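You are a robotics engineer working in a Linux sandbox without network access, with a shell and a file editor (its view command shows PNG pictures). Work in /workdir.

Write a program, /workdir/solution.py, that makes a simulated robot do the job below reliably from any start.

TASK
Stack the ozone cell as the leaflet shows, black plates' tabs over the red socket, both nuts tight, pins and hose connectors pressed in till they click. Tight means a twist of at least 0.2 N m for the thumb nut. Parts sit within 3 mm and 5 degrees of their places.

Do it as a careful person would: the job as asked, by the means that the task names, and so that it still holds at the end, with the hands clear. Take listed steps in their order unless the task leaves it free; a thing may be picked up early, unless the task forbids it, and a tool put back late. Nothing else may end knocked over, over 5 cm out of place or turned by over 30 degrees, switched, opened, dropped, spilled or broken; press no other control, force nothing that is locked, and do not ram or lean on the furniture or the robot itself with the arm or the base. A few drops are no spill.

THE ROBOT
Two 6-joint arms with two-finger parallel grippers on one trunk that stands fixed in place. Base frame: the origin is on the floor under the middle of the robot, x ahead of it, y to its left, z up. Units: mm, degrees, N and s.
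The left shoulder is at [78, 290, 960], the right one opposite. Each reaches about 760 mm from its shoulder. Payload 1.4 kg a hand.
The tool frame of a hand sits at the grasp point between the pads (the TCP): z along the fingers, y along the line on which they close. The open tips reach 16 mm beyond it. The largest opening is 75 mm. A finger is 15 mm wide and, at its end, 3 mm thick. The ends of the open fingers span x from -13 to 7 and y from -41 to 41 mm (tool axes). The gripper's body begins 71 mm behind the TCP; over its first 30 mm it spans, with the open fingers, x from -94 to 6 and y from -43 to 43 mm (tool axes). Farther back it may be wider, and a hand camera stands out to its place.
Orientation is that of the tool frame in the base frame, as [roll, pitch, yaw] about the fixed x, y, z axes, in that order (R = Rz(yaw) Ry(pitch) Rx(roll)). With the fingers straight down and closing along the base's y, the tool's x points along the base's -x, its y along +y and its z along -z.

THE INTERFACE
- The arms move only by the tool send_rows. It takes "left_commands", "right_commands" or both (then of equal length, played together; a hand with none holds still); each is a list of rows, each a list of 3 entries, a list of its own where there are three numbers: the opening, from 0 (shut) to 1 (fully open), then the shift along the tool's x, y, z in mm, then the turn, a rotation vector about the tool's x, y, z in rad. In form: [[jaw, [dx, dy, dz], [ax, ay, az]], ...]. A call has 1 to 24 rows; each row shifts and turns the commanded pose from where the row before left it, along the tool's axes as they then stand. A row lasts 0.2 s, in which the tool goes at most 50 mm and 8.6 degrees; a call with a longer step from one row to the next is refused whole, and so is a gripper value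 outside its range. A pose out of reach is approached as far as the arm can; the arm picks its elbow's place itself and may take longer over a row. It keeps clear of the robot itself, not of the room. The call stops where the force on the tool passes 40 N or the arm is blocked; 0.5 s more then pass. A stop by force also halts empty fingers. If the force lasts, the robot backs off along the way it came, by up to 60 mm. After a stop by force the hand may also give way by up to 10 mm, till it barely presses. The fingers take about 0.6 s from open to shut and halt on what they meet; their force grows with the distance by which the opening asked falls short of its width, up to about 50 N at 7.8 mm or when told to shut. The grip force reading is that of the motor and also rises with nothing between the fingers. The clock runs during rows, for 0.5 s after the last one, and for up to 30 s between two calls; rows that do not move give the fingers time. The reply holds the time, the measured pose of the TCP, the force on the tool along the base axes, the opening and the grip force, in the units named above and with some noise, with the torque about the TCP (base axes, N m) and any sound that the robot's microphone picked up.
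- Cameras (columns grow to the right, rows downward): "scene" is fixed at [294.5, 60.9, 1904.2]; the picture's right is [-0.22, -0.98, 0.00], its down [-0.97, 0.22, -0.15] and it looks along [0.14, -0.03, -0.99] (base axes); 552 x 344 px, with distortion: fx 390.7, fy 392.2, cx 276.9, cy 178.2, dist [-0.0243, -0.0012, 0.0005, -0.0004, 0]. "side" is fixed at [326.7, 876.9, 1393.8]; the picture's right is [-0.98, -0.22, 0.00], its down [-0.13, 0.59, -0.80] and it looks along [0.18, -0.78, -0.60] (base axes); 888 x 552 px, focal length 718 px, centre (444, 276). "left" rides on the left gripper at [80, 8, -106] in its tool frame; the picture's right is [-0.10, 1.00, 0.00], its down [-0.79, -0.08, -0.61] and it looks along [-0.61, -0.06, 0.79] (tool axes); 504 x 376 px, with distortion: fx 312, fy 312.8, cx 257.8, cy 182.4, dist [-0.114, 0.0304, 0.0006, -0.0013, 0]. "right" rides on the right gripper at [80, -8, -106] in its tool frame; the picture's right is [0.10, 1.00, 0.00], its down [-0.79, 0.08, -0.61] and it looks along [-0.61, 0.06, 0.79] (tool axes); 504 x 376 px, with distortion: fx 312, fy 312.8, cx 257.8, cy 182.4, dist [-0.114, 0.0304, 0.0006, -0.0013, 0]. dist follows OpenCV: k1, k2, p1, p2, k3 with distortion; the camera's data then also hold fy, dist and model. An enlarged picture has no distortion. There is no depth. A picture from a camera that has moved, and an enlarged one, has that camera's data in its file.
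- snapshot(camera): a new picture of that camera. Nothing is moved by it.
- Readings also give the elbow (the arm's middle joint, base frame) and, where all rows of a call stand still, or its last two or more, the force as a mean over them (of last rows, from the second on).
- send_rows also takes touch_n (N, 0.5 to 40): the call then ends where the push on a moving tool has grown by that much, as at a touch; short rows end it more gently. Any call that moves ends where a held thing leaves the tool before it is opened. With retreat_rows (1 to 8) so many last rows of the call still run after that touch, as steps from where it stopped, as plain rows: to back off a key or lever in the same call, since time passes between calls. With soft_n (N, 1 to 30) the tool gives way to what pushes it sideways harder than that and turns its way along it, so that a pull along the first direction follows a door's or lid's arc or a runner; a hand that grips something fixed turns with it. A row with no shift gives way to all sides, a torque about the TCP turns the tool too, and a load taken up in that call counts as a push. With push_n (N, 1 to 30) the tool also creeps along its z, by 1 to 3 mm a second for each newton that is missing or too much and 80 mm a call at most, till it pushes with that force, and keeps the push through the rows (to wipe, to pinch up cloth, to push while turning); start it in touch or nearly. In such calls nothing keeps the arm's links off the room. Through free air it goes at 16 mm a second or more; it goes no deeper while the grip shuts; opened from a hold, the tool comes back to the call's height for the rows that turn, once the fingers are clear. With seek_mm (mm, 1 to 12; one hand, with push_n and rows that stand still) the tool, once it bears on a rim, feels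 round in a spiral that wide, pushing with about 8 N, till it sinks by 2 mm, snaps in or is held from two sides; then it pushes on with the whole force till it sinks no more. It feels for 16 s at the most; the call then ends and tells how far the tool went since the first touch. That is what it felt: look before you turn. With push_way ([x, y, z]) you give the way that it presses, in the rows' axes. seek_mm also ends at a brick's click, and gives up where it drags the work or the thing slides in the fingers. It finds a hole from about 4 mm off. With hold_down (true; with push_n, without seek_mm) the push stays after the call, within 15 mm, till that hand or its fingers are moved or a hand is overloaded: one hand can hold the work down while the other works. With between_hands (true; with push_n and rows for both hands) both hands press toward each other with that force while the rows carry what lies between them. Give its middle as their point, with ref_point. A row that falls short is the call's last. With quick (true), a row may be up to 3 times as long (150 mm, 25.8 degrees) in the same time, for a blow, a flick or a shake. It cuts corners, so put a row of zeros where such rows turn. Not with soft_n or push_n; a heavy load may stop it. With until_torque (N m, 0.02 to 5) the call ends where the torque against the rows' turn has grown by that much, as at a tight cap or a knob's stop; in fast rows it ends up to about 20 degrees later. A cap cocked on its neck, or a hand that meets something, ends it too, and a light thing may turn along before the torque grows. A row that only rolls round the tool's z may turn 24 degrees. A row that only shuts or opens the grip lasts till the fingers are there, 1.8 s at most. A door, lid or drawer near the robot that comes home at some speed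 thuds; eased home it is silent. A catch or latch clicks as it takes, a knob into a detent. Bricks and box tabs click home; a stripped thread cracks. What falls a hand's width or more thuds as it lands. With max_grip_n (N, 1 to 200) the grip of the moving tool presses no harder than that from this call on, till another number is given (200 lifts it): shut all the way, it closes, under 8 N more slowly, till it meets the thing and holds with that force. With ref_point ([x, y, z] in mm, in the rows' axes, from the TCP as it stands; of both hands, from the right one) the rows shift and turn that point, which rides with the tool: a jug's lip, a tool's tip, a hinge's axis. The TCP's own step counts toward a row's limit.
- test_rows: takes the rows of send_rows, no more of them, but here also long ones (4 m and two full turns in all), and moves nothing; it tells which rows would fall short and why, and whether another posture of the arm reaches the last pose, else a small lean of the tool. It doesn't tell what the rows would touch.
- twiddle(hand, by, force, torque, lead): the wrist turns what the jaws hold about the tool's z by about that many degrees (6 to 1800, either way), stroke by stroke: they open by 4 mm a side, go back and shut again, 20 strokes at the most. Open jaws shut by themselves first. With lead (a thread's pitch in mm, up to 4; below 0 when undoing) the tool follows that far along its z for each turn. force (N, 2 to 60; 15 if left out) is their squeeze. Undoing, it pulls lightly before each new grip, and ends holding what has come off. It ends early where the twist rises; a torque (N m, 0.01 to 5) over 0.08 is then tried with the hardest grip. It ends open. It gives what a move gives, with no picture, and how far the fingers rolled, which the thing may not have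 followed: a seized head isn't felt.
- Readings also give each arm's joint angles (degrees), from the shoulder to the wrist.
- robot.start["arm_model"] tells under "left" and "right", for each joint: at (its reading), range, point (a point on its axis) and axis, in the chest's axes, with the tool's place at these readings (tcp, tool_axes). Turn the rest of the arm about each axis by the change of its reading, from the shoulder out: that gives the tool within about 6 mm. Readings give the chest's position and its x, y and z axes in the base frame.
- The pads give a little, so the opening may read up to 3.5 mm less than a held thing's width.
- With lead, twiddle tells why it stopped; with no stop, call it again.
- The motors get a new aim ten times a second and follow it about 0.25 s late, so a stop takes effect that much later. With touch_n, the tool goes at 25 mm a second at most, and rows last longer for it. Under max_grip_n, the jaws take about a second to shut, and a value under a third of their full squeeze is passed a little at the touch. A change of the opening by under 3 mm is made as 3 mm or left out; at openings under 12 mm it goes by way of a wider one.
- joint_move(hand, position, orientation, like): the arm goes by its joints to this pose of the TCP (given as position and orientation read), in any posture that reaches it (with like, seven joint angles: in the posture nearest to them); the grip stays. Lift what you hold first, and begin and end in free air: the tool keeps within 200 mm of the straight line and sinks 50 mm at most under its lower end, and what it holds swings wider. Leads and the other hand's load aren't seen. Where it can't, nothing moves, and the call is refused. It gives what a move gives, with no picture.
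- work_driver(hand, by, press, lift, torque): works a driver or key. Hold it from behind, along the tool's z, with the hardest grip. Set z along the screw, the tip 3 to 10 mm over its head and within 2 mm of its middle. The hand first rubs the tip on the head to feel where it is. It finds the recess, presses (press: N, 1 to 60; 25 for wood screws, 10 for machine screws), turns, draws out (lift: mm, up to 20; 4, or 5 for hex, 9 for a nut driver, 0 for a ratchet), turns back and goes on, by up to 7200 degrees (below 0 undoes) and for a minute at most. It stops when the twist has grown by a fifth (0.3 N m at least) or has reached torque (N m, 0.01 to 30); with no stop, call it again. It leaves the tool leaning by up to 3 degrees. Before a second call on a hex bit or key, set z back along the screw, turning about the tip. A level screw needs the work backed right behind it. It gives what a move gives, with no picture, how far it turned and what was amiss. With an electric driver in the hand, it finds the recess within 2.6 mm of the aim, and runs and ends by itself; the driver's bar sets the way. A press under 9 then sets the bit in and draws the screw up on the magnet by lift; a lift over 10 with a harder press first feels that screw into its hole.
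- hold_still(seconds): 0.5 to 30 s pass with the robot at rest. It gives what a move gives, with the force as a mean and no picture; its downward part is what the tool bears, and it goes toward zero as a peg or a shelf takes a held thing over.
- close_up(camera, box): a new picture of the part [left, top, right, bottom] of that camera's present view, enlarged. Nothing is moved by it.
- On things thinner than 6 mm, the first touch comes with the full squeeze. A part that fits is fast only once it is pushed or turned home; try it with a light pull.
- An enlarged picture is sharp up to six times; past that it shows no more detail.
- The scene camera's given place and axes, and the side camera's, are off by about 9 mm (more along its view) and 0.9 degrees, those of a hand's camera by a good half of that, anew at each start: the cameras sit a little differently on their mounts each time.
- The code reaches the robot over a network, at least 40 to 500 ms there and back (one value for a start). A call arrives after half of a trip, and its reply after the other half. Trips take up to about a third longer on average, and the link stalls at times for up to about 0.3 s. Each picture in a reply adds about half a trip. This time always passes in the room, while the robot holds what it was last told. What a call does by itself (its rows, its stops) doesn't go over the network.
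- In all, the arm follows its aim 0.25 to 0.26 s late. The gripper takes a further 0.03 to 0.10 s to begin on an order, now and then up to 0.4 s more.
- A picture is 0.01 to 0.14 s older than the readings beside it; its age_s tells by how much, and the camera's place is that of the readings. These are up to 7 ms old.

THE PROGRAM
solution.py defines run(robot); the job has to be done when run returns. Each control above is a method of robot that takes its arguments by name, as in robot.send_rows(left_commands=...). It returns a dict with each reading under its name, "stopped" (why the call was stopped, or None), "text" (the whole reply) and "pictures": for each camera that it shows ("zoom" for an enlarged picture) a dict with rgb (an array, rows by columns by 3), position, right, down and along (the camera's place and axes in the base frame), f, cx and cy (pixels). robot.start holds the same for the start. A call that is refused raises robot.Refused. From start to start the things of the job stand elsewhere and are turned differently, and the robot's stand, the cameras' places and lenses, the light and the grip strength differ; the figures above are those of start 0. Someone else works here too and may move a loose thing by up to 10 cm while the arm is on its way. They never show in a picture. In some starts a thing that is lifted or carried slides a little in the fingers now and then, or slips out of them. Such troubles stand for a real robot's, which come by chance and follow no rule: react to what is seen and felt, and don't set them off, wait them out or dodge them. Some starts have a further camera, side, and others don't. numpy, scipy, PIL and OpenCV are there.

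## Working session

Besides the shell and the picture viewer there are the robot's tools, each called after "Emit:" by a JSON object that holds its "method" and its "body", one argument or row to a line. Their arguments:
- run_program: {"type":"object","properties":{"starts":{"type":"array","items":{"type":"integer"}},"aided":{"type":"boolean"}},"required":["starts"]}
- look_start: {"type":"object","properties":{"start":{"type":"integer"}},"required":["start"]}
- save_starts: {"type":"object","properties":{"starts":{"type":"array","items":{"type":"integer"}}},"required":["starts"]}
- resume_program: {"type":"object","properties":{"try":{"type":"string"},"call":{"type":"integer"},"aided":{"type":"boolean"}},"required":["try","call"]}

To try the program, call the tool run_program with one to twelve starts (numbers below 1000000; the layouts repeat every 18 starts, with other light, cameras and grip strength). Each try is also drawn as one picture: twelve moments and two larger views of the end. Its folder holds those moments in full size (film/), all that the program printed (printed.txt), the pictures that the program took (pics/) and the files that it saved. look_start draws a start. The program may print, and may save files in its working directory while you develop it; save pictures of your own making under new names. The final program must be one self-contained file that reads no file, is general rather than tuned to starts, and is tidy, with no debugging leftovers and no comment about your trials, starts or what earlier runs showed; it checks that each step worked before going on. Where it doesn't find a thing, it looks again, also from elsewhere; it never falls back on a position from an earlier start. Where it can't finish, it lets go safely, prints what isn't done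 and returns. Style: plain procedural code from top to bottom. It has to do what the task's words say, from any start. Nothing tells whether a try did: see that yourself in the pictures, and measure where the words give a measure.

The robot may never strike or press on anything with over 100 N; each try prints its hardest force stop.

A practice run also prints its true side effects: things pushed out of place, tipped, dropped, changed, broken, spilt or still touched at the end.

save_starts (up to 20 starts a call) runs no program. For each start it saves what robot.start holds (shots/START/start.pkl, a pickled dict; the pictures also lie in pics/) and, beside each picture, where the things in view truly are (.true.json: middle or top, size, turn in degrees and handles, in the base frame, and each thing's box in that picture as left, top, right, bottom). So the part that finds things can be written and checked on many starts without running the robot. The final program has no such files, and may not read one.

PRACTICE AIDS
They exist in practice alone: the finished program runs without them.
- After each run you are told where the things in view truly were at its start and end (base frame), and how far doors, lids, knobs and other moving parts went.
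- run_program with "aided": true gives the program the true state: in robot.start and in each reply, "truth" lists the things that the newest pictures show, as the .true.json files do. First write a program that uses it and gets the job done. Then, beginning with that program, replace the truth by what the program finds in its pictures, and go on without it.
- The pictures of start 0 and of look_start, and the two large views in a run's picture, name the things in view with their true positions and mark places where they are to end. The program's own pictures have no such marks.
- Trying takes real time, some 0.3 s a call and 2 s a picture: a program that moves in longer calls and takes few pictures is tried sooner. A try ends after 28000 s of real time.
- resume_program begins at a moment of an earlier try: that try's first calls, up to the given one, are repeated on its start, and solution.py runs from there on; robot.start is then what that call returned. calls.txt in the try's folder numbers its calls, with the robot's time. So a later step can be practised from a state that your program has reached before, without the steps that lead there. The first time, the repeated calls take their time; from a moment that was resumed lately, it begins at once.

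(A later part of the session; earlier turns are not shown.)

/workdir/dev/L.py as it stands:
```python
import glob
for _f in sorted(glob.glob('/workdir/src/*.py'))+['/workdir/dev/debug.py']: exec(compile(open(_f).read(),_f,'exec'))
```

```bash
cd /workdir && ls runs/043_start58 runs/044_start58; cut -c1-260 runs/043_start58/printed.txt | tail -30; cat runs/043_start58/calls.txt | tail -12 | cut -c1-250
```

```text
runs/043_start58:
calls.txt
film
film.png
pics
printed.txt
solution.py

runs/044_start58:
body.pkl
calls.txt
film
film.png
pics
printed.txt
solution.py
right_force: [-0.4, -0.4, 1.3]
right_moment: [-0.01, 0.0, 0.02]
right_grip_width: 75.0
right_grip_force: 0.0
right_joint angles: [47.6, 29.3, 0.0, 119.2, 34.5, 96.7, 67.4]
right_elbow: [160.0, -190.1, 1190.0]
right joints allow a turn about the tool's z of: [50.0, -120.0]
chest position: [0.0, -0.0, 960.2]
chest axes: [[1.0, 0.0, 0.0], [0.0, 1.0, 0.0], [0.0, 0.0, 1.0]]
up [-0.2 -0.   0.1 -0.1 -0.2 -0.2]
clock: 27.6
left_position: [113.2, 497.9, 999.9]
left_orientation: [179.7, 0.2, -104.9]
left_force: [-0.7, 1.5, 0.7]
left_moment: [0.02, 0.02, 0.04]
left_grip_width: 75.0
left_grip_force: 0.1
left_joint angles: [-74.8, -5.1, 0.0, 104.9, 80.0, 90.3, 0.2]
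left_elbow: [59.1, 297.0, 1223.0]
right_position: [246.3, -65.2, 859.3]
right_orientation: [-174.4, 5.0, 160.6]
right_force: [-0.1, 0.2, -0.8]
right_moment: [0.0, -0.09, 0.01]
right_grip_width: 75.0
right_grip_force: 0.1
right_joint angles: [47.5, 18.1, 0.0, 111.2, 53.8, 96.7, 67.3]
right_elbow: [128.9, -225.1, 1211.0]
chest position: [0.0, -0.0, 960.2]
chest axes: [[1.0, 0.0, 0.0], [0.0, 1.0, 0.0], [0.0, 0.0, 1.0]] [248.3 -63.1 863.7]
parked [ 0.2  0.5 -0.7  0.4  0.   0.3]
4 9.8 s send_rows
5 12.2 s send_rows
6 14.6 s send_rows
7 17.0 s send_rows
8 19.3 s send_rows
9 21.8 s send_rows
10 25.1 s send_rows
11 26.6 s send_rows
12 27.6 s joint_move
13 27.8 s test_rows
14 33.2 s send_rows
15 34.6 s send_rows
```

```bash
cd /workdir && cat dev/j1.py; python3 dev/j1.py 042_start61 1098 1106; python3 dev/j1.py 042_start67 1066 1075;  python3 dev/j1.py 042_start67 1152 1160; grep -E "move 17" runs/042_start67/log.txt
```

```text
exec(open('/workdir/dev/L.py').read())
import sys
np.set_printoptions(precision=2,suppress=True,linewidth=200)
J=pickle.load(open(f'runs/{sys.argv[1]}/joints.pkl','rb'))
for a,b in zip(sys.argv[2::2],sys.argv[3::2]):
  for n,h,q,trim,way,push,r,F,M,w,held in J:
    if int(a)<=n<=int(b): T=forward(h,r); print(n,h[0],'lag',deg(q-r),'q6 %.0f lean %.0f'%(deg(r[5]),deg(np.arccos(-T[2,2]))),F,M,w)
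  print()
1099 r lag [ 0.29 -0.44  1.17 -1.53  0.05 -0.08] q6 -104 lean 48 [-0.5, -1.2, -1.3] [0.04, -0.01, 0.0] 14.3
1100 r lag [ 0.26  0.11 -0.09  0.1   0.35  0.36] q6 -104 lean 48 [-0.3, 0.7, 0.6] [0.0, 0.01, 0.02] 14.3
1101 r lag [-0.02 -0.56  1.1  -1.37 -0.02 -0.28] q6 -104 lean 48 [-1.0, -2.4, 1.0] [-0.01, 0.0, -0.01] 14.3
1102 r lag [ 0.02  0.56 -1.14  1.07 -0.17  0.16] q6 -104 lean 48 [0.2, -0.9, 0.6] [-0.02, 0.02, 0.02] 14.3
1103 r lag [-0.1  -0.4   0.88 -0.69 -0.08 -0.29] q6 -103 lean 48 [-0.6, -0.8, 0.4] [-0.01, 0.04, 0.01] 14.3
1104 r lag [ 0.04  0.89  1.06 -0.03 -2.43 -0.37] q6 -103 lean 51 [0.2, -2.1, 3.6] [0.03, -0.02, 0.0] 14.3
1105 r lag [ 0.12  1.05  0.57  0.42 -2.53  0.08] q6 -104 lean 51 [-1.0, -1.1, 4.4] [0.06, 0.08, 0.0] 14.3
1106 r lag [-0.2  -0.78  0.48 -0.78 -1.01 -0.28] q6 -104 lean 49 [0.8, 0.3, -0.1] [0.01, -0.05, 0.02] 14.3

1067 r lag [-0.15  0.06  0.17 -0.89  1.01 -0.38] q6 33 lean 61 [-0.3, 0.7, 1.2] [-0.02, 0.03, -0.01] 14.4
1068 r lag [-0.05  0.47 -0.76  0.14  0.99  0.05] q6 33 lean 62 [0.6, 0.8, 0.5] [0.0, 0.03, 0.02] 14.4
1069 r lag [-0.09 -0.13  0.27 -0.41  0.66 -0.08] q6 33 lean 62 [-0.2, -0.5, 1.1] [-0.02, 0.05, 0.02] 14.4
1070 r lag [-0.02  0.12 -0.26  0.16  0.98  0.05] q6 33 lean 62 [0.2, 0.7, 0.7] [-0.02, 0.03, 0.03] 14.4
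1071 r lag [-0.   -0.1  -0.1   0.11  0.67  0.08] q6 33 lean 62 [-0.9, -0.3, 1.1] [-0.01, 0.0, 0.04] 14.4
1072 r lag [-0.01  0.14  0.17 -0.17  0.73  0.07] q6 33 lean 62 [0.2, 0.2, -0.9] [-0.02, 0.01, 0.02] 14.4
1073 r lag [-0.18 -0.15 -0.11 -0.    0.3  -0.  ] q6 33 lean 62 [-0.3, -1.5, 0.1] [0.01, 0.02, 0.01] 14.4
1074 r lag [-0.12  0.26 -0.12  0.09  0.39 -0.01] q6 33 lean 62 [-0.3, 0.1, 0.8] [-0.02, -0.01, 0.03] 14.4
1075 r lag [-0.02 -0.12  0.35 -1.02  0.53 -0.09] q6 33 lean 61 [-1.8, -1.6, 4.1] [0.03, -0.02, 0.04] 14.4

1153 r lag [ 0.04  0.37  0.2  -1.02  0.93 -0.1 ] q6 23 lean 55 [1.9, 2.2, -1.0] [0.01, 0.02, -0.02] 14.4
1154 r lag [-0.11  0.68 -0.44 -0.37  0.54  0.12] q6 23 lean 56 [-0.1, -0.2, 1.4] [-0.06, 0.0, 0.02] 14.4
1155 r lag [ 0.18  0.11 -0.31 -0.08  0.71 -0.03] q6 23 lean 56 [-1.5, -0.4, 0.4] [-0.02, 0.04, 0.03] 14.4
1156 r lag [ 0.04 -0.17  0.29 -0.64  0.73 -0.06] q6 23 lean 55 [-0.1, 0.2, 1.4] [-0.06, 0.03, 0.05] 14.4
1157 r lag [-0.    0.    0.31 -0.7   0.8   0.16] q6 23 lean 55 [-0.7, -0.2, 0.9] [-0.01, 0.02, 0.04] 14.4
1158 r lag [-0.1   0.01 -0.04 -0.43  0.53 -0.28] q6 23 lean 55 [-0.9, -1.0, 0.5] [0.03, 0.01, 0.01] 14.4
1159 r lag [-0.02  0.06 -0.41 -0.47  0.62 -0.07] q6 23 lean 55 [-2.5, -2.3, 0.2] [0.04, 0.01, 0.04] 14.4
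1160 r lag [ 0.12 -2.06  1.86 -1.59  1.03  0.4 ] q6 22 lean 54 [0.4, -0.4, -0.4] [0.02, -0.05, -0.01] 14.4

969 move 17 connector [566. -79.2 748.1] r[w10 35/0>35/0 d0]@339,-281,748
995 move 17 connector [333.5 -285.2 748. ] l[w16 45/0>-45/0 d0]
1022 move 17 connector [335.1 -287.1 748. ] l[w16 45/0>-45/0 d0]
1047 move 17 connector [335.4 -286.8 748. ] r[w16 -30/0>61/0 d0]
1133 move 17 connector [359.6 -5.8 748. ] r[w16 -35/0>56/0 d0]
1185 move 17 connector [361.4 0.6 748. ] r[w16 45/0>-46/0 d0]
```

```bash
cd /workdir && cat runs/04[0-2]_start*/log.txt | grep TEXT | sed -E 's/^[0-9]+ +//; s/[-0-9.]+/N/g' | cut -c1-170 | sort | uniq -c | sort -rn | head -30; cat runs/04[0-2]_start*/log.txt | grep TROUBLE | sed -E 's/^[0-9]+ +//; s/[-0-9.]+/N/g' | cut -c1-120 | sort | uniq -c | sort -rn
```

```text
     98 TEXT stopped in row N (left hand): the torque grew by the amount asked; the commanded pose is now the measured one
     59 TEXT heard: snap
     22 TEXT stopped in row N (right hand): the torque grew by the amount asked; the commanded pose is now the measured one
     16 TEXT stopped in row N (right hand): the arm was blocked; the commanded pose is now the measured one
      5 TEXT stopped in row N (right hand): the arm was blocked (hand on something outside); the commanded pose is now the measured one
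      1 TEXT stopped in row N (right hand): the held thing left the tool; the commanded pose is now the measured one
      1 TEXT stopped in row N (left hand): the held thing left the tool; the commanded pose is now the measured one
      1 TEXT stopped in row N (left hand): the arm was blocked; the commanded pose is now the measured one
      1 TEXT left hand out of reach, approached as far as the arm can: row N (row N: the arm would meet the robot's body; short by N mm and N degrees)
     12 TROUBLE no end plate can be reached
      9 TROUBLE the connector is not where it was
      9 TROUBLE no connector can be reached
      8 TROUBLE the fingers do not get down beside the connector
      7 TROUBLE the nut is not where it was
      6 TROUBLE the right camera does not find the parts
      6 TROUBLE the fingers do not get down beside the gasket
      6 TROUBLE no red pin can be reached
      4 TROUBLE the arm does not come to rest where it should
      3 TROUBLE the grey plate is not where it was
      3 TROUBLE the fingers do not get down beside the black pin
      3 TROUBLE the connector has not clicked
      2 TROUBLE the pin does not find its socket
      1 TROUBLE the right arm was stopped: stopped in row N (right hand): the held thing left the tool; the commanded pose is no
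      1 TROUBLE the red pin is not where it was
      1 TROUBLE the nut does not go into its place
      1 TROUBLE the left arm was stopped: stopped in row N (left hand): the held thing left the tool; the commanded pose is now 
      1 TROUBLE the left arm was stopped: it fell short
      1 TROUBLE the gasket is not where it was
      1 TROUBLE the fingers missed the nut
      1 TROUBLE the fingers missed the connector
      1 TROUBLE the fingers do not get down beside the grey plate
      1 TROUBLE the fingers do not get down beside the bush
      1 TROUBLE the fingers do not get down beside the black plate
      1 TROUBLE the end plate is not where it was
      1 TROUBLE the black plate sticks on the studs
      1 TROUBLE no bush can be reached
```

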